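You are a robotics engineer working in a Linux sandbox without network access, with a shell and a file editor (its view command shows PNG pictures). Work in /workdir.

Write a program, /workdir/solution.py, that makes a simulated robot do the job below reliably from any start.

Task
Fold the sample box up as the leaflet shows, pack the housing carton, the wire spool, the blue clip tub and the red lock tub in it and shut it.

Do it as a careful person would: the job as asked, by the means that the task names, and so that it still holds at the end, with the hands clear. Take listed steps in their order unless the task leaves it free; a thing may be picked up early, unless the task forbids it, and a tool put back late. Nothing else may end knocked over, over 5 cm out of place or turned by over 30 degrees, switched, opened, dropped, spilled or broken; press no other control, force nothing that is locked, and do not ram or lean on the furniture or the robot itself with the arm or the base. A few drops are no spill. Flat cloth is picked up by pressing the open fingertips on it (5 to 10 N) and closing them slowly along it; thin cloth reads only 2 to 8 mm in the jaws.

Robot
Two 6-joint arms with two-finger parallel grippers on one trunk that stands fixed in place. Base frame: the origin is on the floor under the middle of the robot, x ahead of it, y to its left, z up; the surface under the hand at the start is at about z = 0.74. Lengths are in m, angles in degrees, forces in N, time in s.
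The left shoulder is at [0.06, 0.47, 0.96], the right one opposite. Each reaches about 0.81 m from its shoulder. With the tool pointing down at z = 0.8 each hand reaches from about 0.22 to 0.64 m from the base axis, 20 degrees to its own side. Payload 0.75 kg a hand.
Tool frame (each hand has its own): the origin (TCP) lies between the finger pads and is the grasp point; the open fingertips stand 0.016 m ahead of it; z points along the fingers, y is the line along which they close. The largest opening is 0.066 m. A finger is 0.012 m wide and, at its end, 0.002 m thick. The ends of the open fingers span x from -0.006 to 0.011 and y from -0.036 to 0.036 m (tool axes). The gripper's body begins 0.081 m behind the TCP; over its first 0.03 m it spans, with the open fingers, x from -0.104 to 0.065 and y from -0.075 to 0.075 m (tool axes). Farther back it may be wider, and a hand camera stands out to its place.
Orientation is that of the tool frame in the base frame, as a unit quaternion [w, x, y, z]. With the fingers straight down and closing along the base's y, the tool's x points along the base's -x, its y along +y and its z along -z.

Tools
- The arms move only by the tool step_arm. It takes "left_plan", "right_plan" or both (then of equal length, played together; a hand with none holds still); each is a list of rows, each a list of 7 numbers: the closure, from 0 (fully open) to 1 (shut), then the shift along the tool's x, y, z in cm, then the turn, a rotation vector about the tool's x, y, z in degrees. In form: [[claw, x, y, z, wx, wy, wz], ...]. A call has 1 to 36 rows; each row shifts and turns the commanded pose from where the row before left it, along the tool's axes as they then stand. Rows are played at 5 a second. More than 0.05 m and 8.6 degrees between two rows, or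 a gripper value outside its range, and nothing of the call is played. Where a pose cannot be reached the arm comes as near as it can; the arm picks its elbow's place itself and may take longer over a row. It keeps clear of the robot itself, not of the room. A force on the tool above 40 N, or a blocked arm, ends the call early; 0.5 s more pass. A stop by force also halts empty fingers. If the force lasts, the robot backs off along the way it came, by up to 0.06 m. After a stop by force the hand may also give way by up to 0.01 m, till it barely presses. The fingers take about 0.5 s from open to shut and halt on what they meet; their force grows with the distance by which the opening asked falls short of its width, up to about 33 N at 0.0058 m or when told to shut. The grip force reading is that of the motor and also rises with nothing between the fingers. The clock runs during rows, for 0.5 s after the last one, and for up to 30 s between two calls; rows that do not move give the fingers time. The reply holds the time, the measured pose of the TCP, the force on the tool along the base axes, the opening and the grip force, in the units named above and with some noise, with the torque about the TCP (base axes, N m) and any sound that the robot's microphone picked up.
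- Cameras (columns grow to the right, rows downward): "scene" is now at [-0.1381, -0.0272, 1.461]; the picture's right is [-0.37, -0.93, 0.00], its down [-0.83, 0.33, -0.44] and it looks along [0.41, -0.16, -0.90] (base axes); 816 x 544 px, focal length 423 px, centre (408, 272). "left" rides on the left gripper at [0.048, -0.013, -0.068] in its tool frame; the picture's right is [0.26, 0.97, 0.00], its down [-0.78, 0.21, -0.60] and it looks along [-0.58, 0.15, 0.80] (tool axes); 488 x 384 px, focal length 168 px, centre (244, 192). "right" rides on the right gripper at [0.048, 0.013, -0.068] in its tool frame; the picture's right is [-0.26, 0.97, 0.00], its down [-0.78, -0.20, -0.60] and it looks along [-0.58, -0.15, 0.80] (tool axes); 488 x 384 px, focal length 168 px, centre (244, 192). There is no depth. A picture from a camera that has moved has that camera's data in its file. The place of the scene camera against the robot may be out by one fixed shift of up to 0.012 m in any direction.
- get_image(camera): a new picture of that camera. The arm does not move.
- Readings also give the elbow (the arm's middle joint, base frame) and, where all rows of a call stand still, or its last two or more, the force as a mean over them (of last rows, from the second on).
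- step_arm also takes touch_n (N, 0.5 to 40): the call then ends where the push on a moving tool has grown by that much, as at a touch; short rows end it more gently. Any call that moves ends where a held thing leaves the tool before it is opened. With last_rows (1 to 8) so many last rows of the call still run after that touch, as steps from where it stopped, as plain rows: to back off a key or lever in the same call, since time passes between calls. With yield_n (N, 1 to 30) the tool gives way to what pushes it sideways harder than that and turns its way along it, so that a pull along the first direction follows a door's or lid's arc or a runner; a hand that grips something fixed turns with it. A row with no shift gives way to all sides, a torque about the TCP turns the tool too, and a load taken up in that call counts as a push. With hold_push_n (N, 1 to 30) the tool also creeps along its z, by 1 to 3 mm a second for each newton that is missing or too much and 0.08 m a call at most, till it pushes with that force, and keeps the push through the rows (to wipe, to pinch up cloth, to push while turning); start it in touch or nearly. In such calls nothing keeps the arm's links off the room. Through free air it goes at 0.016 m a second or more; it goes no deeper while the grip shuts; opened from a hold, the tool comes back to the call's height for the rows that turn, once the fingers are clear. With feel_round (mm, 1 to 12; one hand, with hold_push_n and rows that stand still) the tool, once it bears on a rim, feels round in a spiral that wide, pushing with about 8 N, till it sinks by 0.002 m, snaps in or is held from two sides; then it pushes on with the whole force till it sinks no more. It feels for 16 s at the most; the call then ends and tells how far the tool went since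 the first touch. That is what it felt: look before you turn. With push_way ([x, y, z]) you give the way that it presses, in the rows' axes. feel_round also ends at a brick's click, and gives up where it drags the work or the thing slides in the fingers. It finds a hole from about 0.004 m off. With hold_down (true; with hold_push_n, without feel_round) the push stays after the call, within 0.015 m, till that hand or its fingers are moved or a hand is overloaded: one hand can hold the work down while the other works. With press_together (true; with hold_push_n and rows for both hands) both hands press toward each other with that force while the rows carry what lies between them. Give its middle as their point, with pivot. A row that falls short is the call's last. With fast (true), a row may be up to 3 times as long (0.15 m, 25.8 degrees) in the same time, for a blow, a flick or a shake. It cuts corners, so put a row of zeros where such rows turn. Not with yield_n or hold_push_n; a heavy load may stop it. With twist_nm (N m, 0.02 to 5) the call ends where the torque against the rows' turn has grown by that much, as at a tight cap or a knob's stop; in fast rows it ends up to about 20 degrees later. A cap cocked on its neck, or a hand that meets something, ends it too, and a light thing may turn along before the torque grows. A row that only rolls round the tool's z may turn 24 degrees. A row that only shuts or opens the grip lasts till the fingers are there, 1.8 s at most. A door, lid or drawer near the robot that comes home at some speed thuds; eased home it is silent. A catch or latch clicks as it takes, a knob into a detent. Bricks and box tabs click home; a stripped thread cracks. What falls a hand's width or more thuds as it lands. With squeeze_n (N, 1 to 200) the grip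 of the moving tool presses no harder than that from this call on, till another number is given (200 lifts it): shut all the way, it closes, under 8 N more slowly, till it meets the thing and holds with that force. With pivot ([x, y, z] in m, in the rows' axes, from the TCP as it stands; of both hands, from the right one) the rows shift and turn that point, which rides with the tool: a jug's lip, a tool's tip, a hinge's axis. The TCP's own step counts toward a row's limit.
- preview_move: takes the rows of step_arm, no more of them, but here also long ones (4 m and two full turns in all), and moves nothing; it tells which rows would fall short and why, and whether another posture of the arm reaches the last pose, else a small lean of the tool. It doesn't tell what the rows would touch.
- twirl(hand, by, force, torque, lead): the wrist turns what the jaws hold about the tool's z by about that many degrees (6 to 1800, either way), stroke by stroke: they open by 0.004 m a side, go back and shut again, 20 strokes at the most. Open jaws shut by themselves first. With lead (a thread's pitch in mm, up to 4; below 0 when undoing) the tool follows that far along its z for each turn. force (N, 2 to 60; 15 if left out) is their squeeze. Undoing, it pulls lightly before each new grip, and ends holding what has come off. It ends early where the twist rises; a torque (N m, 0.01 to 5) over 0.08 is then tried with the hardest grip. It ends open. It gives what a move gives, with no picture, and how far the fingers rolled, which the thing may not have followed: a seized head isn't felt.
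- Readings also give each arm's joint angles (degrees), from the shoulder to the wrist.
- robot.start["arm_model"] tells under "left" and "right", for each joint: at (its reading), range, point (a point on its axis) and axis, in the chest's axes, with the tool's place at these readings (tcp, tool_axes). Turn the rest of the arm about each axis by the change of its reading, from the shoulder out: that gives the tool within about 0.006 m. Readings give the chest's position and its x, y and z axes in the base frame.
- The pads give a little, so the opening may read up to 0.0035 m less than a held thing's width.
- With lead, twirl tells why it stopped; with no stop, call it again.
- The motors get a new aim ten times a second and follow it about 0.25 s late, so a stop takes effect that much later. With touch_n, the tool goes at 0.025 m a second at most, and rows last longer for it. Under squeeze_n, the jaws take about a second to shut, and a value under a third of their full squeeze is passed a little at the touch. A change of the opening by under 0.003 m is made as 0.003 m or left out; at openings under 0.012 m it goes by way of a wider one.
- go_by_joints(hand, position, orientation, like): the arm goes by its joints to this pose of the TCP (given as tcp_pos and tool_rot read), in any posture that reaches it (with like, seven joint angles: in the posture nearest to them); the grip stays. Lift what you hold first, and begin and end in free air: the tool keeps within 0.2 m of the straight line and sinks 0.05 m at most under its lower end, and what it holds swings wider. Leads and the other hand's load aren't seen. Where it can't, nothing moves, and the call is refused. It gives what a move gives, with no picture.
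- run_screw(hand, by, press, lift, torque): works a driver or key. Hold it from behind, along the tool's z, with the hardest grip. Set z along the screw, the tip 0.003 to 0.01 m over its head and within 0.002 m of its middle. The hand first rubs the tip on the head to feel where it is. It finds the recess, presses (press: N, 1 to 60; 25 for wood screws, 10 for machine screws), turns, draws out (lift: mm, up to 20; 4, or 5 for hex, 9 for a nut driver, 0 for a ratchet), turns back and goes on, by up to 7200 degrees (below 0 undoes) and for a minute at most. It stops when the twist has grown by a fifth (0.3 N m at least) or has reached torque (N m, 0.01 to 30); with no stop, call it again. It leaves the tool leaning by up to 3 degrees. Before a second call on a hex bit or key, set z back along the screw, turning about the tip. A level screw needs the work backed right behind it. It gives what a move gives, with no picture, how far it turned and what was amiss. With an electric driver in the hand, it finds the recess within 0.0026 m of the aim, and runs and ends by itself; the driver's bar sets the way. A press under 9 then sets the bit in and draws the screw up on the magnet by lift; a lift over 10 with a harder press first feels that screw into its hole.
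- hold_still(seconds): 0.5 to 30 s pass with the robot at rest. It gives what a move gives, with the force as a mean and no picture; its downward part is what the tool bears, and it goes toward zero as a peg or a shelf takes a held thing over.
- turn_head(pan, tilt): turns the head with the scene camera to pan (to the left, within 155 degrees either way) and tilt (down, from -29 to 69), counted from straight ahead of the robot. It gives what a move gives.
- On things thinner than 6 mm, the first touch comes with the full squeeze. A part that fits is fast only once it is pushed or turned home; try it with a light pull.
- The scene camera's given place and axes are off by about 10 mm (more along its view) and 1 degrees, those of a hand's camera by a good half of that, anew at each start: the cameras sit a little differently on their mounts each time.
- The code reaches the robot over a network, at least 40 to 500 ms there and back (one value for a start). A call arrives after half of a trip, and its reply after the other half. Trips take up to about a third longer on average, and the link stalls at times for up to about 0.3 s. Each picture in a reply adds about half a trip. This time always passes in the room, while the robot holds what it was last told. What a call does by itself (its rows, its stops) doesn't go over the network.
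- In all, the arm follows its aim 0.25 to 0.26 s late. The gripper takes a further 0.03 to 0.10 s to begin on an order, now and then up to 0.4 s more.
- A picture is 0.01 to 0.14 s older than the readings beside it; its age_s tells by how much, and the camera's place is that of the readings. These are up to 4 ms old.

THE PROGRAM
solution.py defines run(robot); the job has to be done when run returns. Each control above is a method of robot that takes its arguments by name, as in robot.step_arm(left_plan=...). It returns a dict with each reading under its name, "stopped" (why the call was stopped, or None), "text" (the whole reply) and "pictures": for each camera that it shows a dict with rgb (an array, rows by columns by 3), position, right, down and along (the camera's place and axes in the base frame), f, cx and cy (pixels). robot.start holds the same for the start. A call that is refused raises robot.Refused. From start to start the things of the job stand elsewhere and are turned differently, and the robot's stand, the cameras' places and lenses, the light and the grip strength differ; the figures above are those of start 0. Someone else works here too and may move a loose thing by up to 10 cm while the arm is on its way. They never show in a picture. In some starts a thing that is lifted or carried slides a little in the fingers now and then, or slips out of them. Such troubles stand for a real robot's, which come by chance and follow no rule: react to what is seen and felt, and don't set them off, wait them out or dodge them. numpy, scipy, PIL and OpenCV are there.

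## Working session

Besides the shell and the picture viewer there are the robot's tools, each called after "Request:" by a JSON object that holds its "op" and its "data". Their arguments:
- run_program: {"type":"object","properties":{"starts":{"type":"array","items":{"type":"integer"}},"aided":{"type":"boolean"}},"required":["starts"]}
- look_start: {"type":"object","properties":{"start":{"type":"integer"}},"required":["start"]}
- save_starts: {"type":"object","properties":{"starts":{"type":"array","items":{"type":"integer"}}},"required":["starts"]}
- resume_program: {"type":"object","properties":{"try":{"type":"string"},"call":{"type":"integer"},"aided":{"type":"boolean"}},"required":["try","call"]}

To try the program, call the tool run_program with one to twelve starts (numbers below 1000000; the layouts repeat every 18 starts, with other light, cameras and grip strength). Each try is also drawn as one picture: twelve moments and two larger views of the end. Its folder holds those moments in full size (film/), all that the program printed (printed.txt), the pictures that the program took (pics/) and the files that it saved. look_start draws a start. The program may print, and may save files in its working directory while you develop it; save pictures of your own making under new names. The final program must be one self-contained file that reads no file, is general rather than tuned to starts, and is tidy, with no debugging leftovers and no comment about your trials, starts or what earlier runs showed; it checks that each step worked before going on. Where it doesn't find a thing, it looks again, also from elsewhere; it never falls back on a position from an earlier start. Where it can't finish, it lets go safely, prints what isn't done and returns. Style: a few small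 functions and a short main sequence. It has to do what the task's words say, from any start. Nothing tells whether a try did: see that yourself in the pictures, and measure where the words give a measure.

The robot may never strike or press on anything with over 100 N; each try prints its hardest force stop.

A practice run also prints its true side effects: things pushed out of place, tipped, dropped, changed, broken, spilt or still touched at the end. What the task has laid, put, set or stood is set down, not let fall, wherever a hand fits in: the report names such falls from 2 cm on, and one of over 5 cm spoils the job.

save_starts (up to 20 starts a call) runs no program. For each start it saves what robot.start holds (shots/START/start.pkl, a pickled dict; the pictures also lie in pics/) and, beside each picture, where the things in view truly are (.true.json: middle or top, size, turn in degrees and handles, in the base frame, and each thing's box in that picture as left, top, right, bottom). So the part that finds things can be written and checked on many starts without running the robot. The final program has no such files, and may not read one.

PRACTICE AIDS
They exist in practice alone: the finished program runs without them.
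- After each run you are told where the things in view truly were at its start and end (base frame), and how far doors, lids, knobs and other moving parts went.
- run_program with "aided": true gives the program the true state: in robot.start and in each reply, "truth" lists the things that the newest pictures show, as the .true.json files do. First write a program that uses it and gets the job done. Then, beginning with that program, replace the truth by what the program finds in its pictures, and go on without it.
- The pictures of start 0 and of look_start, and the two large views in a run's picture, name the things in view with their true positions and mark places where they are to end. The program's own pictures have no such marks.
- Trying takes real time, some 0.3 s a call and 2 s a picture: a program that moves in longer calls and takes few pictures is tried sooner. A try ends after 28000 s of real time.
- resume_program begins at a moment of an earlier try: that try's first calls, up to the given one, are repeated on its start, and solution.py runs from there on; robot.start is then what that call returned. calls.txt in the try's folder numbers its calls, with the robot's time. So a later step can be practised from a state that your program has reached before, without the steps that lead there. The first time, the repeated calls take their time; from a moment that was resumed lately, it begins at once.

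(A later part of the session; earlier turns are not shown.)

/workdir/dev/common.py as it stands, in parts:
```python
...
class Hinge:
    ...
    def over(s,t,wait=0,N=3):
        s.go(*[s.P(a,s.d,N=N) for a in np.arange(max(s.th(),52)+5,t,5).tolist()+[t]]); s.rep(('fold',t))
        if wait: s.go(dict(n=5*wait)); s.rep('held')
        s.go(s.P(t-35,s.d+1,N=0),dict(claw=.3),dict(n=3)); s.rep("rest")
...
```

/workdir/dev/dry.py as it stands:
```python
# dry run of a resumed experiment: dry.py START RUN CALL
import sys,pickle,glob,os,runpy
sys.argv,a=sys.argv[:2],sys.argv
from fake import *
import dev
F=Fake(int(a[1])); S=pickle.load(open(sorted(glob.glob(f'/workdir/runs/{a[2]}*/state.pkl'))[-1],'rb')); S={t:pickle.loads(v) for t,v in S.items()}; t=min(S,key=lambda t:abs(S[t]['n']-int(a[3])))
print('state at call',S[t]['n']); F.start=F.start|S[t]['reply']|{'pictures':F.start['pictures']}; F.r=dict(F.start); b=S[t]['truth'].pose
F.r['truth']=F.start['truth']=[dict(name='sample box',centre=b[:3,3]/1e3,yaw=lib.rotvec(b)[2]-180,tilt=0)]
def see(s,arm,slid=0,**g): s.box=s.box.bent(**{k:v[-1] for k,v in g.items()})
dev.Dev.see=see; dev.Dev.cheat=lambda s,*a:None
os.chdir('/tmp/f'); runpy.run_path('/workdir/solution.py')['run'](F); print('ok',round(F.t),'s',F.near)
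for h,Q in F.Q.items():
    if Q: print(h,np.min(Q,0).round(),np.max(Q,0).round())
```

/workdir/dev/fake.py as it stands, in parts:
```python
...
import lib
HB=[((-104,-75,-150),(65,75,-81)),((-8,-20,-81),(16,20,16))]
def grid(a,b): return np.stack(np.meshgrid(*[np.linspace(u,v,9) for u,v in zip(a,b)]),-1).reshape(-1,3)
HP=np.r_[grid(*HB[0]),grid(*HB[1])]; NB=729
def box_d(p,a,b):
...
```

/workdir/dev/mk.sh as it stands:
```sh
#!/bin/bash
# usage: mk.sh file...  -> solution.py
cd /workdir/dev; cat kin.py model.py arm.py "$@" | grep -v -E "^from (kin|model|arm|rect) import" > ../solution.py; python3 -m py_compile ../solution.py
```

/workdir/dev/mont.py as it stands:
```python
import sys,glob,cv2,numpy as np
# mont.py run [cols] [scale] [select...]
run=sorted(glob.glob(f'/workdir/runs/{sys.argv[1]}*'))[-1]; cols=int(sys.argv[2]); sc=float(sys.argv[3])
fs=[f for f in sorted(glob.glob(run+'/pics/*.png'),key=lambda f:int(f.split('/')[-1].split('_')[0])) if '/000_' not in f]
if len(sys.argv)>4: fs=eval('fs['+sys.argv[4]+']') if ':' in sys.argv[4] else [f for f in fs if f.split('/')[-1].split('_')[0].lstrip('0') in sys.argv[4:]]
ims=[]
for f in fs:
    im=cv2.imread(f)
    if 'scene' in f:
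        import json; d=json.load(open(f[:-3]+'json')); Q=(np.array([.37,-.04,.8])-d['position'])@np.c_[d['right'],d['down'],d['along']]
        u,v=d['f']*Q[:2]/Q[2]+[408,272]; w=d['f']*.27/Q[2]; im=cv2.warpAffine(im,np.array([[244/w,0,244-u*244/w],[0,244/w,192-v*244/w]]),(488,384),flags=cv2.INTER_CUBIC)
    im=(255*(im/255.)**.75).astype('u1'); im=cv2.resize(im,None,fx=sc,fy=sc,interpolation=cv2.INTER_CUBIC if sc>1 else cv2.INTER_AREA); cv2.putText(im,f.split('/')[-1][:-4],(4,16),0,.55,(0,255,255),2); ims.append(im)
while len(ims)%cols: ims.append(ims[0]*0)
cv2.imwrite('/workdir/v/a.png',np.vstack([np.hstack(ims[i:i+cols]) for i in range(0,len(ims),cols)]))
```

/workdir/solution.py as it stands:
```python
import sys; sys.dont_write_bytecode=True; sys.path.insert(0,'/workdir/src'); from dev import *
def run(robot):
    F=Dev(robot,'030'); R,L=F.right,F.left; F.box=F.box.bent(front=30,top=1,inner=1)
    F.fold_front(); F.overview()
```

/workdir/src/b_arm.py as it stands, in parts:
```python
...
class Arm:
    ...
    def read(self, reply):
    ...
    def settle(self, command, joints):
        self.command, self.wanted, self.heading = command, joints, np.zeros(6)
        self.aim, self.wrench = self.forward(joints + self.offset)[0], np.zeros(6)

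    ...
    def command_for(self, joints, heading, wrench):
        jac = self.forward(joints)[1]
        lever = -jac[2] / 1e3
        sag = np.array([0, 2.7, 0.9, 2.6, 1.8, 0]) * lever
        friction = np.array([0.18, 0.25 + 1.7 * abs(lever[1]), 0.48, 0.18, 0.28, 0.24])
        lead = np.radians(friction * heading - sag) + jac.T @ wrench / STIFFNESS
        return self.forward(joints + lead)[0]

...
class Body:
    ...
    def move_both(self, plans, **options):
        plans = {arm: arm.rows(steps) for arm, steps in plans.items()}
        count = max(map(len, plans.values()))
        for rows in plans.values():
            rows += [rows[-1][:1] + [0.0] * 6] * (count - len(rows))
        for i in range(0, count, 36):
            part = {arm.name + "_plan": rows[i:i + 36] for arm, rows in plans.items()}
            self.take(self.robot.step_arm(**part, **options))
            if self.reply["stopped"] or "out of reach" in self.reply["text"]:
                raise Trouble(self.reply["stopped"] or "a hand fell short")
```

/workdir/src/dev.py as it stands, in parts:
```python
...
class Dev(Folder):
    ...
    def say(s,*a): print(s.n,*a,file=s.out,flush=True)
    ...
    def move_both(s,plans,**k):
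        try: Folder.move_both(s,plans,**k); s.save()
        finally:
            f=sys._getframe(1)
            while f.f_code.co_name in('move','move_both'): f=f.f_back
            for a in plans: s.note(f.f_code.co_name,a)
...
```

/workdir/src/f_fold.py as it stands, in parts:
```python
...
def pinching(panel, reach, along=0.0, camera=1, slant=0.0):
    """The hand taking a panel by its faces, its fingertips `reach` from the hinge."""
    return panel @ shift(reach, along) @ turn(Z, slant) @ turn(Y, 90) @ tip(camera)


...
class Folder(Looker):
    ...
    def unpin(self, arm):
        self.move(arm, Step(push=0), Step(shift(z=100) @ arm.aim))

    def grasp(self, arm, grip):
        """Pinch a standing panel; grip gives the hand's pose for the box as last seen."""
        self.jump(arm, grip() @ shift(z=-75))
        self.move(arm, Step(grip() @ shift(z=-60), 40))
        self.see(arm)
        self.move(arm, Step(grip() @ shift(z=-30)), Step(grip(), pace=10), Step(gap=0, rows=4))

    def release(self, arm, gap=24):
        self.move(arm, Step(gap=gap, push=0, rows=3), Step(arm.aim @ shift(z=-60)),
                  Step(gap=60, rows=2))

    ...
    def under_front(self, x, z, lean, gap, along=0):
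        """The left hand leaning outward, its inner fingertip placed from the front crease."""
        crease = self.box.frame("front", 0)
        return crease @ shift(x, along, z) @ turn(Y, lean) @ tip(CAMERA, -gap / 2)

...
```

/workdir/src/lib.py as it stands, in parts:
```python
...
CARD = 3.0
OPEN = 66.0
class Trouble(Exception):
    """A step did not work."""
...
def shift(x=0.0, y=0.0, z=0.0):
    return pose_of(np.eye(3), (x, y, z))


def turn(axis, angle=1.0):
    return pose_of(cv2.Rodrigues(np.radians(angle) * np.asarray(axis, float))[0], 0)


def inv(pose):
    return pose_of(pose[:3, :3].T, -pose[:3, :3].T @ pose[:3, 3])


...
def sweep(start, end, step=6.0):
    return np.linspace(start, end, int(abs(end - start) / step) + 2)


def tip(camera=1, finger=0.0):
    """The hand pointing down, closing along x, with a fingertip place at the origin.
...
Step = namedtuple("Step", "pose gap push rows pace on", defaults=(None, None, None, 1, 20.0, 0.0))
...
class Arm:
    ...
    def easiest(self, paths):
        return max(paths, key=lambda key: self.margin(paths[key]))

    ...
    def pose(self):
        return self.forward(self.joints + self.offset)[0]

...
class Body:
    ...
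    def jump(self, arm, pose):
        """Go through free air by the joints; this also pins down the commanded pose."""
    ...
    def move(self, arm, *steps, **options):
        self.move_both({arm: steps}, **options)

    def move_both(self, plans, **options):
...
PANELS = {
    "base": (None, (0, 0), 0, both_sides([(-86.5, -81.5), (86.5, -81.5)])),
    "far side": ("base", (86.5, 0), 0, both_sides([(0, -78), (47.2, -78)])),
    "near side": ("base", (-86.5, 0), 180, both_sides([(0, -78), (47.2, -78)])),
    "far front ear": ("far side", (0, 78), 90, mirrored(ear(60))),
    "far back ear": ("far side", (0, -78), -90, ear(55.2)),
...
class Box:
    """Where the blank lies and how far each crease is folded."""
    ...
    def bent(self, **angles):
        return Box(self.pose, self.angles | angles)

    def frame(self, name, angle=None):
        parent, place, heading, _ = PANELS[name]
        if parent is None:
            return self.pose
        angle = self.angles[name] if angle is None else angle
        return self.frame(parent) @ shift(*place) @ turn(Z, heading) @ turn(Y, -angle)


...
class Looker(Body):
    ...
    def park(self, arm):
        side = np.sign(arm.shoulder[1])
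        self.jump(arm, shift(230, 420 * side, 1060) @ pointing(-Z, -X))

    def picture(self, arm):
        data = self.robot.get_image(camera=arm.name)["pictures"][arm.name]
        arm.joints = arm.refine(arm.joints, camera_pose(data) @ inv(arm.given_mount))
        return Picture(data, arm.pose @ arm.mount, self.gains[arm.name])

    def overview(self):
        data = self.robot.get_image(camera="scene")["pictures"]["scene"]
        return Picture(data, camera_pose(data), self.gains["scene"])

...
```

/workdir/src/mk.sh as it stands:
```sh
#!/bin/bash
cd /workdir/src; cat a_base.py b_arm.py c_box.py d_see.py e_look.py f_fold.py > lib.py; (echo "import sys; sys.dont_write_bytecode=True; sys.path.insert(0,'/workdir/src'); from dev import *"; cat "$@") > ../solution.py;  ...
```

Request:
{"op": "resume_program", "data": {"try": "030_start17", "call": 151, "aided": true}}

```text
start 17: the program ran to its end; ended at 413 s after 17 calls; force stops 0; side effects: sample box is still touched; picture: runs/033_start17/film.png
truly, at the start (base frame, m): sample box middle [0.405, -0.088, 0.741], turned -167.0 degrees; housing carton middle [0.526, 0.156, 0.751], turned 96.0 degrees; sample box inside top [0.406, -0.09, 0.743], turned -167.0 degrees; wire spool middle [0.642, 0.203, 0.751], turned 96.0 degrees; blue clip tub middle [0.338, 0.178, 0.751], turned 103.0 degrees; red lock tub middle [0.302, 0.339, 0.751], turned -3.0 degrees; sample box right side middle [0.298, -0.113, 0.741], turned to 0.0 degrees (shut 90.0, open 0.0); sample box front wall middle [0.381, 0.014, 0.741], turned to -0.0 degrees (shut 90.0, open 0.0); sample box right front ear middle [0.274, -0.009, 0.741], turned to -0.0 degrees (shut 90.0, open 0.0); sample box wall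 top middle [0.375, 0.041, 0.741], turned to -0.0 degrees (shut 90.0, open 0.0); sample box inner wall middle [0.369, 0.066, 0.741], turned to 0.0 degrees (shut 90.0, open 0.0); sample box back wall middle [0.43, -0.19, 0.741], turned to -0.0 degrees (shut 90.0, open 0.0); sample box right back ear middle [0.323, -0.215, 0.741], turned to 0.0 degrees (shut 90.0, open 0.0); sample box left side middle [0.513, -0.063, 0.741], turned to 0.0 degrees (shut 90.0, open 0.0); sample box left front ear middle [0.488, 0.042, 0.741], turned to -0.0 degrees (shut 90.0, open 0.0); black lead plug middle [0.467, 0.406, 0.746], turned -90.0 degrees
truly, at the end (base frame, m): sample box middle [0.328, -0.034, 0.741], turned 177.0 degrees; housing carton middle [0.526, 0.156, 0.751], turned 96.0 degrees; sample box inside top [0.328, -0.036, 0.743], turned 177.0 degrees; wire spool middle [0.642, 0.203, 0.751], turned 96.0 degrees; blue clip tub middle [0.446, 0.268, 0.751], turned 104.0 degrees; red lock tub middle [0.302, 0.339, 0.751], turned -3.0 degrees; sample box inner wall middle [0.332, 0.059, 0.8], turned to 34.8 degrees (shut 90.0, open 0.0); sample box back wall middle [0.323, -0.139, 0.741], turned to 0.2 degrees (shut 90.0, open 0.0); sample box wall top middle [0.333, 0.076, 0.781], turned to 51.9 degrees (shut 90.0, open 0.0); sample box left back ear middle [0.388, -0.118, 0.768], turned to 83.4 degrees (shut 90.0, open 0.0); sample box right back ear middle [0.259, -0.112, 0.769], turned to 83.6 degrees (shut 90.0, open 0.0); sample box front wall middle [0.332, 0.062, 0.76], turned to 50.4 degrees (shut 90.0, open 0.0); sample box left front ear middle [0.392, 0.044, 0.769], turned to 83.3 degrees (shut 90.0, open 0.0); sample box right front ear middle [0.27,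 0.049, 0.77], turned to 84.7 degrees (shut 90.0, open 0.0); sample box left side middle [0.417, -0.038, 0.765], turned to 81.5 degrees (shut 90.0, open 0.0); sample box right side middle [0.237, -0.03, 0.765], turned to 80.3 degrees (shut 90.0, open 0.0)
truly, parts that move: sample box right side turns from 90 (shut) to 0 (open) degrees: 0 at the start, 0 to 91.8 on the way, 80.3 at the end; sample box front wall turns from 90 (shut) to 0 (open) degrees: -0 at the start, -0 to 93.7 on the way, 50.4 at the end; sample box right front ear turns from 90 (shut) to 0 (open) degrees: -0 at the start, -0 to 110.3 on the way, 84.7 at the end; sample box wall top turns from 90 (shut) to 0 (open) degrees: -0 at the start, -0.1 to 94.2 on the way, 51.9 at the end; sample box inner wall turns from 90 (shut) to 0 (open) degrees: 0 at the start, 0 to 67.1 on the way, 34.8 at the end; sample box back wall turns from 90 (shut) to 0 (open) degrees: -0 at the start, -1 to 0.2 on the way, 0.2 at the end; sample box right back ear turns from 90 (shut) to 0 (open) degrees: 0 at the start, 0 to 83.6 on the way, 83.6 at the end; sample box left side turns from 90 (shut) to 0 (open) degrees: 0 at the start, 0 to 91.2 on the way, 81.5 at the end
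```

```bash
cd /workdir; cat runs/033*/out.txt
```

```text
151 resumed at 384.7 384.7
153 pin r 1,-37,81 e 0,1,-0 g60/0 F5 fs=81 ns=80 ffe=83 fbe=83 nfe=85 nbe=84 front=30 @=327,-32,-2
154 fit r s0.57 2.3,-5.8,0.2 0.1,0.1,-0.8 ffe=81/83 fbe=81/83 nfe=80/85 nbe=80/84
155 pin r 2,-43,3 e 0,-1,2 g0/26 F21 
156 fold_fro l 0,104,75 e -4,-4,1 g0/24 F9 front=68 top=5 inner=4 @=327,-33,-2
157 fold_fro l -1,69,64 e -4,-3,1 g38/0 F15 ffe=111 nfe=110 front=94 top=20 inner=12
158 fold_fro l -1,66,56 e -4,-5,3 g47/3 F14 fs=79 ffe=106 nfe=106 top=35
159 fold_fro l 0,72,48 e -3,-4,4 g51/3 F15 ffe=100 nfe=100 front=91 top=49
160 fold_fro l 1,76,35 e -3,1,0 g51/3 F14 fs=89 ns=89 ffe=96 nfe=97 front=84 top=88
161 fold_fro l 2,76,35 e -2,1,5 g46/3 F20 fs=91 ns=92 ffe=94 nfe=95 top=91 inner=22
162 fold_fro l 1,72,40 e -2,-1,12 g35/1 F25 ffe=91 top=89 inner=30
164 fold_fro l 2,70,33 e -0,-3,9 g13/33 F21 ns=90 nfe=90 front=90 top=94 inner=64 @=327,-33,-3
165 fold_fro l 1,70,34 e -0,-4,9 g13/34 F32 top=91 inner=67 @=328,-34,-3
166 release l -2,72,83 e -3,-2,-2 g60/0 F7 fs=82 ns=80 ffe=83 nfe=85 front=50 top=52 inner=35
167 fit l s0.43 -0.5,-5.5,-0.0 -0.0,0.0,-0.0 ffe=81/83 fbe=81/83 nfe=80/85 nbe=80/84 front=90/50 top=90/52 inner=90/35
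```

```bash
cd /workdir; cat > src/e9.py <<'E'
def run(robot):
    F=Dev(robot,'033'); R,L=F.right,F.left
    def B(x,z,lean,gap,fz,fy=0): return Step(F.under_front(x-81.5,z,lean,gap),gap,-fz*Z+fy*F.box.pose[:3,1],pace=5)
    F.move(L,B(47,35.5,25,40,5))
    F.move(L,B(51,27,12,33,8))
    F.move(L,B(57,17,0,26,8)); F.picture(L)
    F.move(L,B(66,15,0,17,2),Step(gap=0,push=0,rows=1),Step(rows=4)); F.picture(L)
    F.move(L, Step(push=-4 * F.box.pose[:3, 1], rows=3), Step(rows=3))
    F.release(L, 30); F.see(L, front=(60, 90), top=(90,), inner=(90,))
E
src/mk.sh e9.py; (cd dev; python3 dry.py 17 033 160)
```

```text
state at call 160
ok 11 s {('run', 11, 'hands'): 13, ('release', 10, 'hands'): 13}
left [50. 34. 73. -1. 33. 20.] [ 58.  46. 100.  35.  68.  58.]
```

Request:
{"op": "resume_program", "data": {"try": "033_start17", "call": 160, "aided": true}}

```text
start 17: the program crashed; ended at 405 s after 2 calls; force stops 0; side effects: sample box is still touched; sample box inner is still touched; picture: runs/034_start17/film.png
truly, at the start (base frame, m): sample box middle [0.405, -0.088, 0.741], turned -167.0 degrees; housing carton middle [0.526, 0.156, 0.751], turned 96.0 degrees; sample box inside top [0.406, -0.09, 0.743], turned -167.0 degrees; wire spool middle [0.642, 0.203, 0.751], turned 96.0 degrees; blue clip tub middle [0.338, 0.178, 0.751], turned 103.0 degrees; red lock tub middle [0.302, 0.339, 0.751], turned -3.0 degrees; sample box right side middle [0.298, -0.113, 0.741], turned to 0.0 degrees (shut 90.0, open 0.0); sample box front wall middle [0.381, 0.014, 0.741], turned to -0.0 degrees (shut 90.0, open 0.0); sample box right front ear middle [0.274, -0.009, 0.741], turned to -0.0 degrees (shut 90.0, open 0.0); sample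 box wall top middle [0.375, 0.041, 0.741], turned to -0.0 degrees (shut 90.0, open 0.0); sample box inner wall middle [0.369, 0.066, 0.741], turned to 0.0 degrees (shut 90.0, open 0.0); sample box back wall middle [0.43, -0.19, 0.741], turned to -0.0 degrees (shut 90.0, open 0.0); sample box right back ear middle [0.323, -0.215, 0.741], turned to 0.0 degrees (shut 90.0, open 0.0); sample box left side middle [0.513, -0.063, 0.741], turned to 0.0 degrees (shut 90.0, open 0.0); sample box left front ear middle [0.488, 0.042, 0.741], turned to -0.0 degrees (shut 90.0, open 0.0); black lead plug middle [0.467, 0.406, 0.746], turned -90.0 degrees
truly, at the end (base frame, m): sample box middle [0.327, -0.033, 0.741], turned 178.0 degrees; sample box inside top [0.327, -0.035, 0.743], turned 178.0 degrees; wire spool middle [0.642, 0.203, 0.751], turned 96.0 degrees; blue clip tub middle [0.446, 0.268, 0.751], turned 104.0 degrees; red lock tub middle [0.302, 0.339, 0.751], turned -3.0 degrees; sample box wall top middle [0.331, 0.046, 0.788], turned to 97.1 degrees (shut 90.0, open 0.0); sample box inner wall middle [0.33, 0.027, 0.772], turned to 39.2 degrees (shut 90.0, open 0.0); sample box front wall middle [0.331, 0.049, 0.765], turned to 88.1 degrees (shut 90.0, open 0.0); sample box left front ear middle [0.388, 0.043, 0.765], turned to 89.5 degrees (shut 90.0, open 0.0); sample box back wall middle [0.323, -0.138, 0.742], turned to 0.2 degrees (shut 90.0, open 0.0); sample box right front ear middle [0.273, 0.048, 0.765], turned to 89.5 degrees (shut 90.0, open 0.0); sample box left back ear middle [0.384, -0.117, 0.765], turned to 83.4 degrees (shut 90.0, open 0.0); sample box right back ear middle [0.264, -0.112, 0.765], turned to 83.6 degrees (shut 90.0, open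 0.0); sample box left side middle [0.414, -0.037, 0.765], turned to 90.0 degrees (shut 90.0, open 0.0); sample box right side middle [0.241, -0.029, 0.765], turned to 90.0 degrees (shut 90.0, open 0.0); sample box lid middle [0.318, -0.238, 0.742], turned to -0.2 degrees (shut 90.0, open 0.0)
truly, parts that move: sample box right side turns from 90 (shut) to 0 (open) degrees: 0 at the start, 0 to 91.7 on the way, 90 at the end; sample box front wall turns from 90 (shut) to 0 (open) degrees: -0 at the start, -0 to 93.7 on the way, 88.1 at the end; sample box right front ear turns from 90 (shut) to 0 (open) degrees: -0 at the start, -0 to 110.3 on the way, 89.5 at the end; sample box wall top turns from 90 (shut) to 0 (open) degrees: -0 at the start, -0 to 97.1 on the way, 97.1 at the end; sample box inner wall turns from 90 (shut) to 0 (open) degrees: 0 at the start, 0 to 39.5 on the way, 39.2 at the end; sample box back wall turns from 90 (shut) to 0 (open) degrees: -0 at the start, -0 to 0.2 on the way, 0.2 at the end; sample box right back ear turns from 90 (shut) to 0 (open) degrees: 0 at the start, 0 to 83.6 on the way, 83.6 at the end; sample box left side turns from 90 (shut) to 0 (open) degrees: 0 at the start, 0 to 90.9 on the way, 90 at the end
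Traceback (most recent call last):
  File "solution.py", line 6, in run
    F.move(L,B(51,27,12,33,8))
    ~~~~~~^^^^^^^^^^^^^^^^^^^^
  File "/workdir/src/lib.py", line 246, in move
    self.move_both({arm: steps}, **options)
    ~~~~~~~~~~~~~~^^^^^^^^^^^^^^^^^^^^^^^^^
  File "/workdir/src/dev.py", line 32, in move_both
    try: Folder.move_both(s,plans,**k); s.save()
         ~~~~~~~~~~~~~~~~^^^^^^^^^^^^^
  File "/workdir/src/lib.py", line 257, in move_both
    raise Trouble(self.reply["stopped"] or "a hand fell short")
lib.Trouble: stopped in row 3 (left hand): the held thing left the tool; the commanded pose is now the measured one
```

```bash
cd /workdir; cat runs/034*/out.txt
```

```text
160 resumed at 402.0 402.0
161 run l 4,61,31 e 0,1,3 g40/1 F18 fs=91 ns=92 ffe=94 fbe=83 nfe=97 nbe=84 front=87 top=94 inner=15 @=327,-33,-2
162 run l 3,63,21 e -0,1,-3 g32/1 F11 ns=90 ffe=90 nfe=90 top=97 inner=40 stopped in row 3 (left hand): the held thing left the tool; the comman
```

```bash
cd /workdir; python3 - <<'E'
s=open('src/b_arm.py').read()
s=s.replace('''            if self.reply["stopped"] or "out of reach" in self.reply["text"]:
                raise Trouble(self.reply["stopped"] or "a hand fell short")
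''','''            if self.reply["stopped"] or "out of reach" in self.reply["text"]:
                for arm in plans:
                    arm.settle(arm.reading, arm.joints)
                    arm.gap = arm.opening
                raise Trouble(self.reply["stopped"] or "a hand fell short")

    def stroke(self, arm, step):
        """A step in which the card may slide out from between the fingers."""
        for _ in range(3):
            try:
                return self.move(arm, step)
            except Trouble as trouble:
                if "left the tool" not in str(trouble):
                    raise
''')
open('src/b_arm.py','w').write(s)
s=open('src/dev.py').read()
s=s.replace("in('move','move_both')","in('move','move_both','stroke')")
open('src/dev.py','w').write(s)
E
sed -i 's/F.move(L,B(\([0-9.,]*\)))/F.stroke(L,B(\1))/' src/e9.py; cat src/e9.py; src/mk.sh e9.py
```

```text
def run(robot):
    F=Dev(robot,'033'); R,L=F.right,F.left
    def B(x,z,lean,gap,fz,fy=0): return Step(F.under_front(x-81.5,z,lean,gap),gap,-fz*Z+fy*F.box.pose[:3,1],pace=5)
    F.stroke(L,B(47,35.5,25,40,5))
    F.stroke(L,B(51,27,12,33,8))
    F.stroke(L,B(57,17,0,26,8)); F.picture(L)
    F.move(L,B(66,15,0,17,2),Step(gap=0,push=0,rows=1),Step(rows=4)); F.picture(L)
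    F.move(L, Step(push=-4 * F.box.pose[:3, 1], rows=3), Step(rows=3))
    F.release(L, 30); F.see(L, front=(60, 90), top=(90,), inner=(90,))
```

Request:
{"op": "resume_program", "data": {"try": "033_start17", "call": 160, "aided": true}}

```text
start 17: the program ran to its end; ended at 417 s after 11 calls; force stops 0; side effects: none; picture: runs/035_start17/film.png
truly, at the start (base frame, m): sample box middle [0.405, -0.088, 0.741], turned -167.0 degrees; housing carton middle [0.526, 0.156, 0.751], turned 96.0 degrees; sample box inside top [0.406, -0.09, 0.743], turned -167.0 degrees; wire spool middle [0.642, 0.203, 0.751], turned 96.0 degrees; blue clip tub middle [0.338, 0.178, 0.751], turned 103.0 degrees; red lock tub middle [0.302, 0.339, 0.751], turned -3.0 degrees; sample box right side middle [0.298, -0.113, 0.741], turned to 0.0 degrees (shut 90.0, open 0.0); sample box front wall middle [0.381, 0.014, 0.741], turned to -0.0 degrees (shut 90.0, open 0.0); sample box right front ear middle [0.274, -0.009, 0.741], turned to -0.0 degrees (shut 90.0, open 0.0); sample box wall top middle [0.375, 0.041, 0.741], turned to -0.0 degrees (shut 90.0, open 0.0); sample box inner wall middle [0.369, 0.066, 0.741], turned to 0.0 degrees (shut 90.0, open 0.0); sample box back wall middle [0.43, -0.19, 0.741], turned to -0.0 degrees (shut 90.0, open 0.0); sample box right back ear middle [0.323, -0.215, 0.741], turned to 0.0 degrees (shut 90.0, open 0.0); sample box left side middle [0.513, -0.063, 0.741], turned to 0.0 degrees (shut 90.0, open 0.0); sample box left front ear middle [0.488, 0.042, 0.741], turned to -0.0 degrees (shut 90.0, open 0.0); black lead plug middle [0.467, 0.406, 0.746], turned -90.0 degrees
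truly, at the end (base frame, m): sample box middle [0.329, -0.033, 0.741], turned 178.0 degrees; housing carton middle [0.526, 0.156, 0.751], turned 96.0 degrees; sample box inside top [0.329, -0.035, 0.743], turned 178.0 degrees; wire spool middle [0.642, 0.203, 0.751], turned 96.0 degrees; blue clip tub middle [0.446, 0.268, 0.751], turned 104.0 degrees; red lock tub middle [0.302, 0.339, 0.751], turned -3.0 degrees; sample box inner wall middle [0.332, 0.059, 0.799], turned to 35.3 degrees (shut 90.0, open 0.0); sample box back wall middle [0.326, -0.138, 0.741], turned to 0.0 degrees (shut 90.0, open 0.0); sample box right back ear middle [0.262, -0.112, 0.769], turned to 83.6 degrees (shut 90.0, open 0.0); sample box wall top middle [0.333, 0.078, 0.781], turned to 56.0 degrees (shut 90.0, open 0.0); sample box left back ear middle [0.391, -0.116, 0.769], turned to 83.2 degrees (shut 90.0, open 0.0); sample box front wall middle [0.332, 0.064, 0.76], turned to 49.8 degrees (shut 90.0, open 0.0); sample box right side middle [0.239, -0.03, 0.765], turned to 80.4 degrees (shut 90.0, open 0.0); sample box left side middle [0.419, -0.036, 0.765], turned to 81.6 degrees (shut 90.0, open 0.0); sample box lid middle [0.323, -0.238, 0.741], turned to -0.0 degrees (shut 90.0, open 0.0); sample box right lid wing middle [0.223, -0.238, 0.742], turned to 0.4 degrees (shut 90.0, open 0.0)
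truly, parts that move: sample box right side turns from 90 (shut) to 0 (open) degrees: 0 at the start, 0 to 91.7 on the way, 80.4 at the end; sample box front wall turns from 90 (shut) to 0 (open) degrees: -0 at the start, -0 to 89.3 on the way, 49.8 at the end; sample box right front ear turns from 90 (shut) to 0 (open) degrees: -0 at the start, -0 to -0 on the way, -0 at the end; sample box wall top turns from 90 (shut) to 0 (open) degrees: -0 at the start, -0 to 97.6 on the way, 56 at the end; sample box inner wall turns from 90 (shut) to 0 (open) degrees: 0 at the start, 0 to 66.4 on the way, 35.3 at the end; sample box back wall turns from 90 (shut) to 0 (open) degrees: -0 at the start, -0 to 0.2 on the way, 0 at the end; sample box right back ear turns from 90 (shut) to 0 (open) degrees: 0 at the start, 0 to 83.6 on the way, 83.6 at the end; sample box left side turns from 90 (shut) to 0 (open) degrees: 0 at the start, 0 to 90.9 on the way, 81.6 at the end
```

```bash
cd /workdir; cat runs/035*/out.txt
```

```text
160 resumed at 402.0 402.0
161 run l 4,61,31 e 0,1,3 g40/1 F18 fs=91 ns=92 ffe=96 fbe=83 nfe=97 nbe=84 front=87 top=94 inner=15 @=327,-33,-2
162 run l 3,63,21 e 0,0,0 g32/1 F12 ns=90 top=97 inner=39 stopped in row 3 (left hand): the held thing left the tool; the comman
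163 run l 3,63,25 e -0,1,1 g32/2 F6 inner=34 @=327,-32,-2
164 run l 3,65,26 e 0,0,0 g25/4 F11 front=89 inner=44 @=329,-34,-2 stopped in row 2 (left hand): the held thing left the tool; the comman
165 run l 3,65,26 e 2,-1,9 g25/4 F17 
167 run l 3,70,26 e 2,-4,10 g16/29 F13 top=95 inner=64 @=329,-37,-2
169 run l 2,71,26 e -2,-9,11 r -2,-0,1 g16/28 F10 inner=66 @=327,-43,-1
170 release l 3,68,86 e 2,-1,10 g60/0 F7 fs=82 ns=80 front=50 top=56 inner=35 @=329,-33,-2
171 fit l s0.43 1.0,-5.4,-0.3 0.0,0.0,-0.0 ffe=81/96 nfe=80/97 nbe=80/84 front=60/50 top=91/56 inner=92/35
```

```bash
cd /workdir; python3 - <<'E'
s=open('src/b_arm.py').read()
s=s.replace("arm.settle(arm.reading, arm.joints)\n                    arm.gap","arm.settle(arm.command_for(arm.joints, np.zeros(6), np.zeros(6)), arm.joints)\n                    arm.gap")
open('src/b_arm.py','w').write(s)
E
cat > src/e9.py <<'E'
def run(robot):
    F=Dev(robot,'033'); R,L=F.right,F.left
    def B(x,z,lean,gap,fz,fy=0): return Step(F.under_front(x-81.5,z,lean,gap),gap,-fz*Z+fy*F.box.pose[:3,1],pace=5)
    F.stroke(L,B(45,35.5,25,42,5))
    F.stroke(L,B(49,25,12,36,7))
    F.stroke(L,B(55,12,0,30,8))
    F.move(L,B(66,11,0,17,2),Step(gap=0,push=0,rows=1),Step(rows=4)); F.picture(L)
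    F.move(L,Step(F.under_front(-6.8,13,0,0),rows=5),Step(rows=3))
    F.release(L, 30); F.see(L, front=(60, 90), top=(90,), inner=(90,))
E
src/mk.sh e9.py
```

```text
(no output)
```

Request:
{"op": "resume_program", "data": {"try": "033_start17", "call": 160, "aided": true}}

```text
start 17: the program crashed; ended at 416 s after 8 calls; force stops 0; side effects: sample box is still touched; picture: runs/036_start17/film.png
truly, at the start (base frame, m): sample box middle [0.405, -0.088, 0.741], turned -167.0 degrees; housing carton middle [0.526, 0.156, 0.751], turned 96.0 degrees; sample box inside top [0.406, -0.09, 0.743], turned -167.0 degrees; wire spool middle [0.642, 0.203, 0.751], turned 96.0 degrees; blue clip tub middle [0.338, 0.178, 0.751], turned 103.0 degrees; red lock tub middle [0.302, 0.339, 0.751], turned -3.0 degrees; sample box right side middle [0.298, -0.113, 0.741], turned to 0.0 degrees (shut 90.0, open 0.0); sample box front wall middle [0.381, 0.014, 0.741], turned to -0.0 degrees (shut 90.0, open 0.0); sample box right front ear middle [0.274, -0.009, 0.741], turned to -0.0 degrees (shut 90.0, open 0.0); sample box wall top middle [0.375, 0.041, 0.741], turned to -0.0 degrees (shut 90.0, open 0.0); sample box inner wall middle [0.369, 0.066, 0.741], turned to 0.0 degrees (shut 90.0, open 0.0); sample box back wall middle [0.43, -0.19, 0.741], turned to -0.0 degrees (shut 90.0, open 0.0); sample box right back ear middle [0.323, -0.215, 0.741], turned to 0.0 degrees (shut 90.0, open 0.0); sample box left side middle [0.513, -0.063, 0.741], turned to 0.0 degrees (shut 90.0, open 0.0); sample box left front ear middle [0.488, 0.042, 0.741], turned to -0.0 degrees (shut 90.0, open 0.0); black lead plug middle [0.467, 0.406, 0.746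], turned -90.0 degrees
truly, at the end (base frame, m): sample box middle [0.328, -0.034, 0.741], turned 177.0 degrees; housing carton middle [0.526, 0.156, 0.751], turned 96.0 degrees; sample box inside top [0.327, -0.036, 0.743], turned 177.0 degrees; wire spool middle [0.642, 0.203, 0.751], turned 96.0 degrees; blue clip tub middle [0.446, 0.268, 0.751], turned 104.0 degrees; red lock tub middle [0.302, 0.339, 0.751], turned -3.0 degrees; sample box wall top middle [0.331, 0.045, 0.789], turned to 74.8 degrees (shut 90.0, open 0.0); sample box back wall middle [0.323, -0.139, 0.742], turned to 0.2 degrees (shut 90.0, open 0.0); sample box inner wall middle [0.331, 0.041, 0.767], turned to 104.1 degrees (shut 90.0, open 0.0); sample box front wall middle [0.331, 0.048, 0.765], turned to 89.6 degrees (shut 90.0, open 0.0); sample box left back ear middle [0.385, -0.118, 0.766], turned to 83.4 degrees (shut 90.0, open 0.0); sample box right back ear middle [0.263, -0.112, 0.766], turned to 83.6 degrees (shut 90.0, open 0.0); sample box left side middle [0.415, -0.038, 0.765], turned to 88.5 degrees (shut 90.0, open 0.0); sample box right side middle [0.241, -0.03, 0.765], turned to 88.5 degrees (shut 90.0, open 0.0); sample box lid middle [0.318, -0.239, 0.742], turned to -0.2 degrees (shut 90.0, open 0.0); sample box left lid wing middle [0.418, -0.247, 0.742], turned to 0.2 degrees (shut 90.0, open 0.0)
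truly, parts that move: sample box right side turns from 90 (shut) to 0 (open) degrees: 0 at the start, 0 to 91.7 on the way, 88.5 at the end; sample box front wall turns from 90 (shut) to 0 (open) degrees: -0 at the start, -0 to 90.3 on the way, 89.6 at the end; sample box right front ear turns from 90 (shut) to 0 (open) degrees: -0 at the start, -0 to -0 on the way, -0 at the end; sample box wall top turns from 90 (shut) to 0 (open) degrees: -0 at the start, -0 to 97.5 on the way, 74.8 at the end; sample box inner wall turns from 90 (shut) to 0 (open) degrees: 0 at the start, 0 to 108.7 on the way, 104.1 at the end; sample box back wall turns from 90 (shut) to 0 (open) degrees: -0 at the start, -0 to 0.4 on the way, 0.2 at the end; sample box right back ear turns from 90 (shut) to 0 (open) degrees: 0 at the start, 0 to 83.6 on the way, 83.6 at the end; sample box left side turns from 90 (shut) to 0 (open) degrees: 0 at the start, 0 to 90.8 on the way, 88.5 at the end
Traceback (most recent call last):
  File "solution.py", line 10, in run
    F.release(L, 30); F.see(L, front=(60, 90), top=(90,), inner=(90,))
                      ~~~~~^^^^^^^^^^^^^^^^^^^^^^^^^^^^^^^^^^^^^^^^^^^
  File "/workdir/src/lib.py", line 698, in see
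    raise Trouble("the box is not where it should be")
lib.Trouble: the box is not where it should be
```

```bash
cd /workdir; cat runs/036*/out.txt
```

```text
160 resumed at 402.0 402.0
161 run l 4,60,29 e 1,1,2 g42/1 F17 fs=91 ns=92 ffe=96 fbe=83 nfe=97 nbe=84 front=88 top=94 inner=15 @=327,-33,-2
162 run l 2,64,19 e -1,2,-3 g36/1 F13 ns=90 top=97 inner=40
163 run l 0,66,7 e -3,1,-5 g31/1 F15 inner=58
164 run l -1,73,8 e -2,3,-3 g8/25 F8 fs=88 ns=88 front=90 top=72 inner=109 @=328,-34,-3
166 run l -2,73,9 e -3,3,-5 g8/25 F12 
167 release l 2,72,71 e 1,1,-2 g60/0 F8 top=75 inner=104
168 fit l s0.26 -5.2,-4.6,-0.2 0.0,0.1,-0.1 fs=80/88 ns=79/88 ffe=81/96 fbe=81/83 nfe=80/97 nbe=80/84 front=93/90 top=90/75 inner=90/104
```

```bash
cd /workdir; cat > src/e9.py <<'E'
def run(robot):
    F=Dev(robot,'036'); R,L=F.right,F.left; F.box=F.box.bent(front=90,top=90,inner=90,**{'far side':90,'near side':90})
    F.unpin(R); F.park(R)
    top=F.box.pose@shift(0,77,48.5)@tip(1)
    F.move(L,Step(shift(z=25)@top,0),Step(top,pace=8))
    for f in (6,12,18):
        F.move(L,Step(push=f,rows=2),Step(rows=2)); F.say(F.reply['text'][-200:] if f==18 else '')
    F.move(L,Step(push=0),Step(shift(z=50)@top,60)); F.picture(L); F.park(L); F.overview()
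E
src/mk.sh e9.py; (cd dev; python3 dry.py 17 036 167)
```

```text
state at call 167
ok 17 s {('unpin', 4, 'hands'): 8}
left [ 16. -35.  73.  -1.  64. -33.] [ 58.  47. 121.  -1.  95.  51.]
right [ 16. -36. 103.   4.  24.  15.] [ 49.  32. 121.  37.  93. 126.]
```

Request:
{"op": "resume_program", "data": {"try": "036_start17", "call": 167, "aided": true}}

```text
start 17: the program ran to its end; ended at 433 s after 10 calls; force stops 0; side effects: none; picture: runs/037_start17/film.png
truly, at the start (base frame, m): sample box middle [0.405, -0.088, 0.741], turned -167.0 degrees; housing carton middle [0.526, 0.156, 0.751], turned 96.0 degrees; sample box inside top [0.406, -0.09, 0.743], turned -167.0 degrees; wire spool middle [0.642, 0.203, 0.751], turned 96.0 degrees; blue clip tub middle [0.338, 0.178, 0.751], turned 103.0 degrees; red lock tub middle [0.302, 0.339, 0.751], turned -3.0 degrees; sample box right side middle [0.298, -0.113, 0.741], turned to 0.0 degrees (shut 90.0, open 0.0); sample box front wall middle [0.381, 0.014, 0.741], turned to -0.0 degrees (shut 90.0, open 0.0); sample box right front ear middle [0.274, -0.009, 0.741], turned to -0.0 degrees (shut 90.0, open 0.0); sample box wall top middle [0.375, 0.041, 0.741], turned to -0.0 degrees (shut 90.0, open 0.0); sample box inner wall middle [0.369, 0.066, 0.741], turned to 0.0 degrees (shut 90.0, open 0.0); sample box back wall middle [0.43, -0.19, 0.741], turned to -0.0 degrees (shut 90.0, open 0.0); sample box right back ear middle [0.323, -0.215, 0.741], turned to 0.0 degrees (shut 90.0, open 0.0); sample box left side middle [0.513, -0.063, 0.741], turned to 0.0 degrees (shut 90.0, open 0.0); sample box left front ear middle [0.488, 0.042, 0.741], turned to -0.0 degrees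 (shut 90.0, open 0.0); black lead plug middle [0.467, 0.406, 0.746], turned -90.0 degrees
truly, at the end (base frame, m): sample box middle [0.327, -0.034, 0.742], turned 177.0 degrees; housing carton middle [0.526, 0.156, 0.751], turned 96.0 degrees; sample box inside top [0.327, -0.036, 0.743], turned 177.0 degrees; wire spool middle [0.642, 0.203, 0.751], turned 96.0 degrees; blue clip tub middle [0.446, 0.268, 0.751], turned 104.0 degrees; red lock tub middle [0.302, 0.339, 0.751], turned -3.0 degrees; black test lead middle [0.348, 0.429, 0.743]; sample box lid flap middle [0.313, -0.334, 0.742], turned to 0.1 degrees (shut 90.0, open 0.0); red test lead middle [0.348, 0.527, 0.743]; sample box right lid wing middle [0.218, -0.238, 0.742], turned to 0.4 degrees (shut 90.0, open 0.0); orange t-shirt middle [0.411, -0.549, 0.77], its own corners (two of the hem, then the upper outer ends) [[0.357, -0.567, 0.741], [0.369, -0.504, 0.741], [0.398, -0.453, 0.741], [0.457, -0.571, 0.745]], the middle of its top edge [0.4, -0.496, 0.771], 21% lying open; sample box lid middle [0.318, -0.239, 0.741], turned to 0.1 degrees (shut 90.0, open 0.0); black lead plug middle [0.467, 0.406, 0.746], turned -90.0 degrees; black lead plug middle [0.467, 0.452, 0.746], turned -90.0 degrees; red lead plug middle [0.467, 0.504, 0.746], turned -90.0 degrees; sample box left lid wing middle [0.418, -0.247, 0.742], turned to 0.2 degrees (shut 90.0, open 0.0)
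truly, parts that move: sample box right side turns from 90 (shut) to 0 (open) degrees: 0 at the start, 0 to 91.7 on the way, 89.2 at the end; sample box front wall turns from 90 (shut) to 0 (open) degrees: -0 at the start, -0 to 90.3 on the way, 89.4 at the end; sample box right front ear turns from 90 (shut) to 0 (open) degrees: -0 at the start, -0 to -0 on the way, -0 at the end; sample box wall top turns from 90 (shut) to 0 (open) degrees: -0 at the start, -0 to 97.5 on the way, 90.2 at the end; sample box inner wall turns from 90 (shut) to 0 (open) degrees: 0 at the start, 0 to 108.7 on the way, 88.9 at the end; sample box back wall turns from 90 (shut) to 0 (open) degrees: -0 at the start, -0.7 to 0.4 on the way, -0.2 at the end; sample box right back ear turns from 90 (shut) to 0 (open) degrees: 0 at the start, 0 to 83.6 on the way, 83.6 at the end; sample box left side turns from 90 (shut) to 0 (open) degrees: 0 at the start, 0 to 90.8 on the way, 89.2 at the end
```

```bash
cd /workdir; cat runs/037*/out.txt;  python3 dev/mont.py 037 2 1.3 -2:
```

```text
167 resumed at 415.1 415.1
168 unpin r 3,-41,100 e 1,-1,-1 g0/25 F8 fs=88 ns=88 ffe=96 fbe=83 nfe=97 nbe=84 front=90 top=75 inner=104 @=327,-34,-3
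170 run l 1,73,49 e -1,-0,0 g0/26 F7 top=78 inner=101
171 run l 1,73,48 e -1,-0,-1 g0/26 F19 top=82 inner=97 heard: click, click
171 
172 run l 1,73,48 e -1,-1,-1 g0/26 F17 top=85 inner=94
172 
173 run l 1,73,48 e -1,-0,-1 g0/26 F22 top=90 inner=90
173 s allow a turn about the tool's z of: [140.0, -200.0]
chest position: [-0.0002, -0.0001, 0.96]
chest axes: [[1.0, 0.0, 0.0001], [0.0, 1.0, 0.0001], [-0.0001, -0.0001, 1.0]]
head pan, tilt: [0.0, 57.9]
174 run l 1,73,94 e -1,0,-5 g60/0 F8 
```

View /workdir/v/a.png

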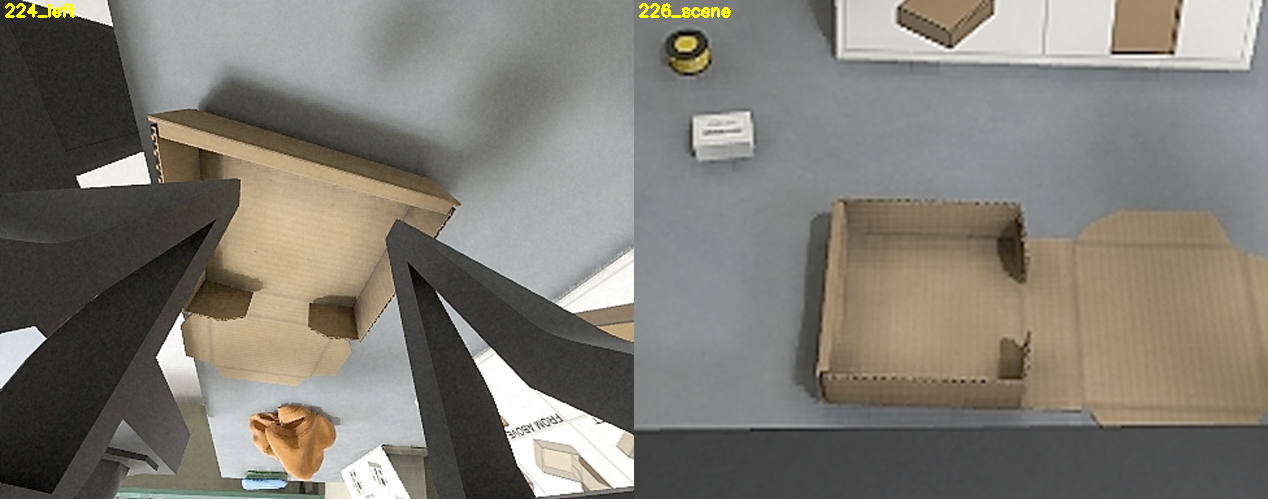

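```bash
cd /workdir; python3 - <<'E'
s=open('src/f_fold.py').read()
s+='''
    def hold_front(self):
        self.grasp(self.left, lambda: self.under_front(-3.4, 20, 0, 0))

    def raise_back(self):
        """Tip the tray forward so that the flap can be pinched, and pull the back wall up by it."""
        left, right = self.left, self.right
        level, grip = self.box, left.aim
        edge = level.pose @ shift(0, 83, -CARD / 2)

        def tipped(angle):
            return edge @ turn(X, -angle) @ inv(edge)

        def flap(tilt, back, lid, camera):
            box = Box(tipped(tilt) @ level.pose, level.angles).bent(back=back, lid=lid)
            return pinching(box.frame("flap"), 16, 0, camera)

        camera = right.easiest({c: [flap(35, -6, -3, c), flap(0, 45, 0, c), flap(0, 88, 14, c)] for c in (1, -1)})
        self.move(left, *[Step(tipped(a) @ grip) for a in sweep(0, 35, 4)])
        self.jump(right, flap(35, -6, -3, camera) @ shift(z=-70))
        self.picture(right)
        self.move(right, Step(flap(35, -6, -3, camera) @ shift(z=-30), OPEN),
                  Step(flap(35, -6, -3, camera), pace=10), Step(gap=0, rows=4))
        way = np.linspace((35, -6, -3), (0, 50, 4), 14)
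        self.move_both({left: [Step(tipped(a) @ grip) for a, *_ in way] + [Step(push=12, rows=2)],
                        right: [Step(flap(*angles, camera), pace=40) for angles in way]})
        self.move(right, *[Step(flap(0, *angles, camera)) for angles in np.linspace((50, 4), (88, 14), 12)],
                  Step(rows=10))
        self.move(right, *[Step(flap(0, *angles, camera)) for angles in np.linspace((88, 14), (42, 8), 12)])
        self.release(right, 50)
        self.see(right, back=(30, 45), lid=(8,))

    def fold_wing(self, name):
        """Pinch a wing from its front end and roll it over."""
        arm, up = self.right, np.sign(PANELS[name][3][0][1])

        def held(angle, camera, back=None):
            panel = self.box.bent(back=back or self.box.angles["back"]).frame(name, angle)
            return pinching(panel, 25, 114 * up, camera, 80 * up)

        start = self.box.angles[name]
        camera = arm.easiest({c: [held(start, c), held(70, c, 60), held(130, c, 60), held(75, c)] for c in (1, -1)})
        self.grasp(arm, lambda: held(start, camera))
        self.move(arm, *[Step(held(a, camera, 60)) for a in sweep(start, 130)], Step(rows=25))
        self.move(arm, *[Step(held(a, camera, 60)) for a in sweep(130, 80)], Step(held(75, camera)))
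        self.release(arm, 30)
        self.see(arm, **{name: (0, 45, 75)})

    def fold_flap(self):
        """Pinch the flap, lay the lid back on the table and roll the flap over."""
        arm = self.right
        start = [self.box.angles[name] for name in ("back", "lid", "flap")]

        def held(back, lid, flap, camera):
            return pinching(self.box.bent(back=back, lid=lid).frame("flap", flap), 16, 0, camera)

        camera = arm.easiest({c: [held(*start, c), held(3, 0, 80, c), held(3, 0, 140, c)] for c in (1, -1)})
        self.grasp(arm, lambda: held(*[self.box.angles[name] for name in ("back", "lid", "flap")], camera))
        self.move(arm, *[Step(held(*angles, camera)) for angles in np.linspace(start, (3, 0, 80), 14)])
        self.move(arm, *[Step(held(2, 0, a, camera), push=3) for a in sweep(80, 140)], Step(rows=25))
        self.move(arm, *[Step(held(*angles, camera), push=0) for angles in np.linspace((3, 0, 140), (28, 4, 80), 12)])
        self.release(arm, 40)
        self.see(arm, back=(15, 35), flap=(0, 45, 80))
'''
open('src/f_fold.py','w').write(s)
s=open('dev/fake.py').read()
s=s.replace("((-8,-20,-81),(16,20,16))]","((-8,-20,-81),(16,20,16)),((-40,-40,-240),(40,40,-150))]").replace("grid(*HB[1])]","grid(*HB[1]),grid(*HB[2])]")
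open('dev/fake.py','w').write(s)
E
cat > src/e11.py <<'E'
def run(robot):
    F=Dev(robot,'037'); R,L=F.right,F.left
    F.hold_front(); F.raise_back(); F.fold_wing('near wing'); F.fold_wing('far wing'); F.fold_flap(); F.release(L,30); F.park(L); F.park(R); F.overview()
E
src/mk.sh e11.py; (cd dev; python3 dry.py 17 037 174)
```

```text
state at call 174
ok 105 s {}
left [ 16. -35.  73.  -1.  29. -10.] [ 57.  46. 121.  63.  95.  57.]
right [-16. -39.  61. -25.  14. -93.] [ 62.  44. 156.  78.  97. 169.]
```

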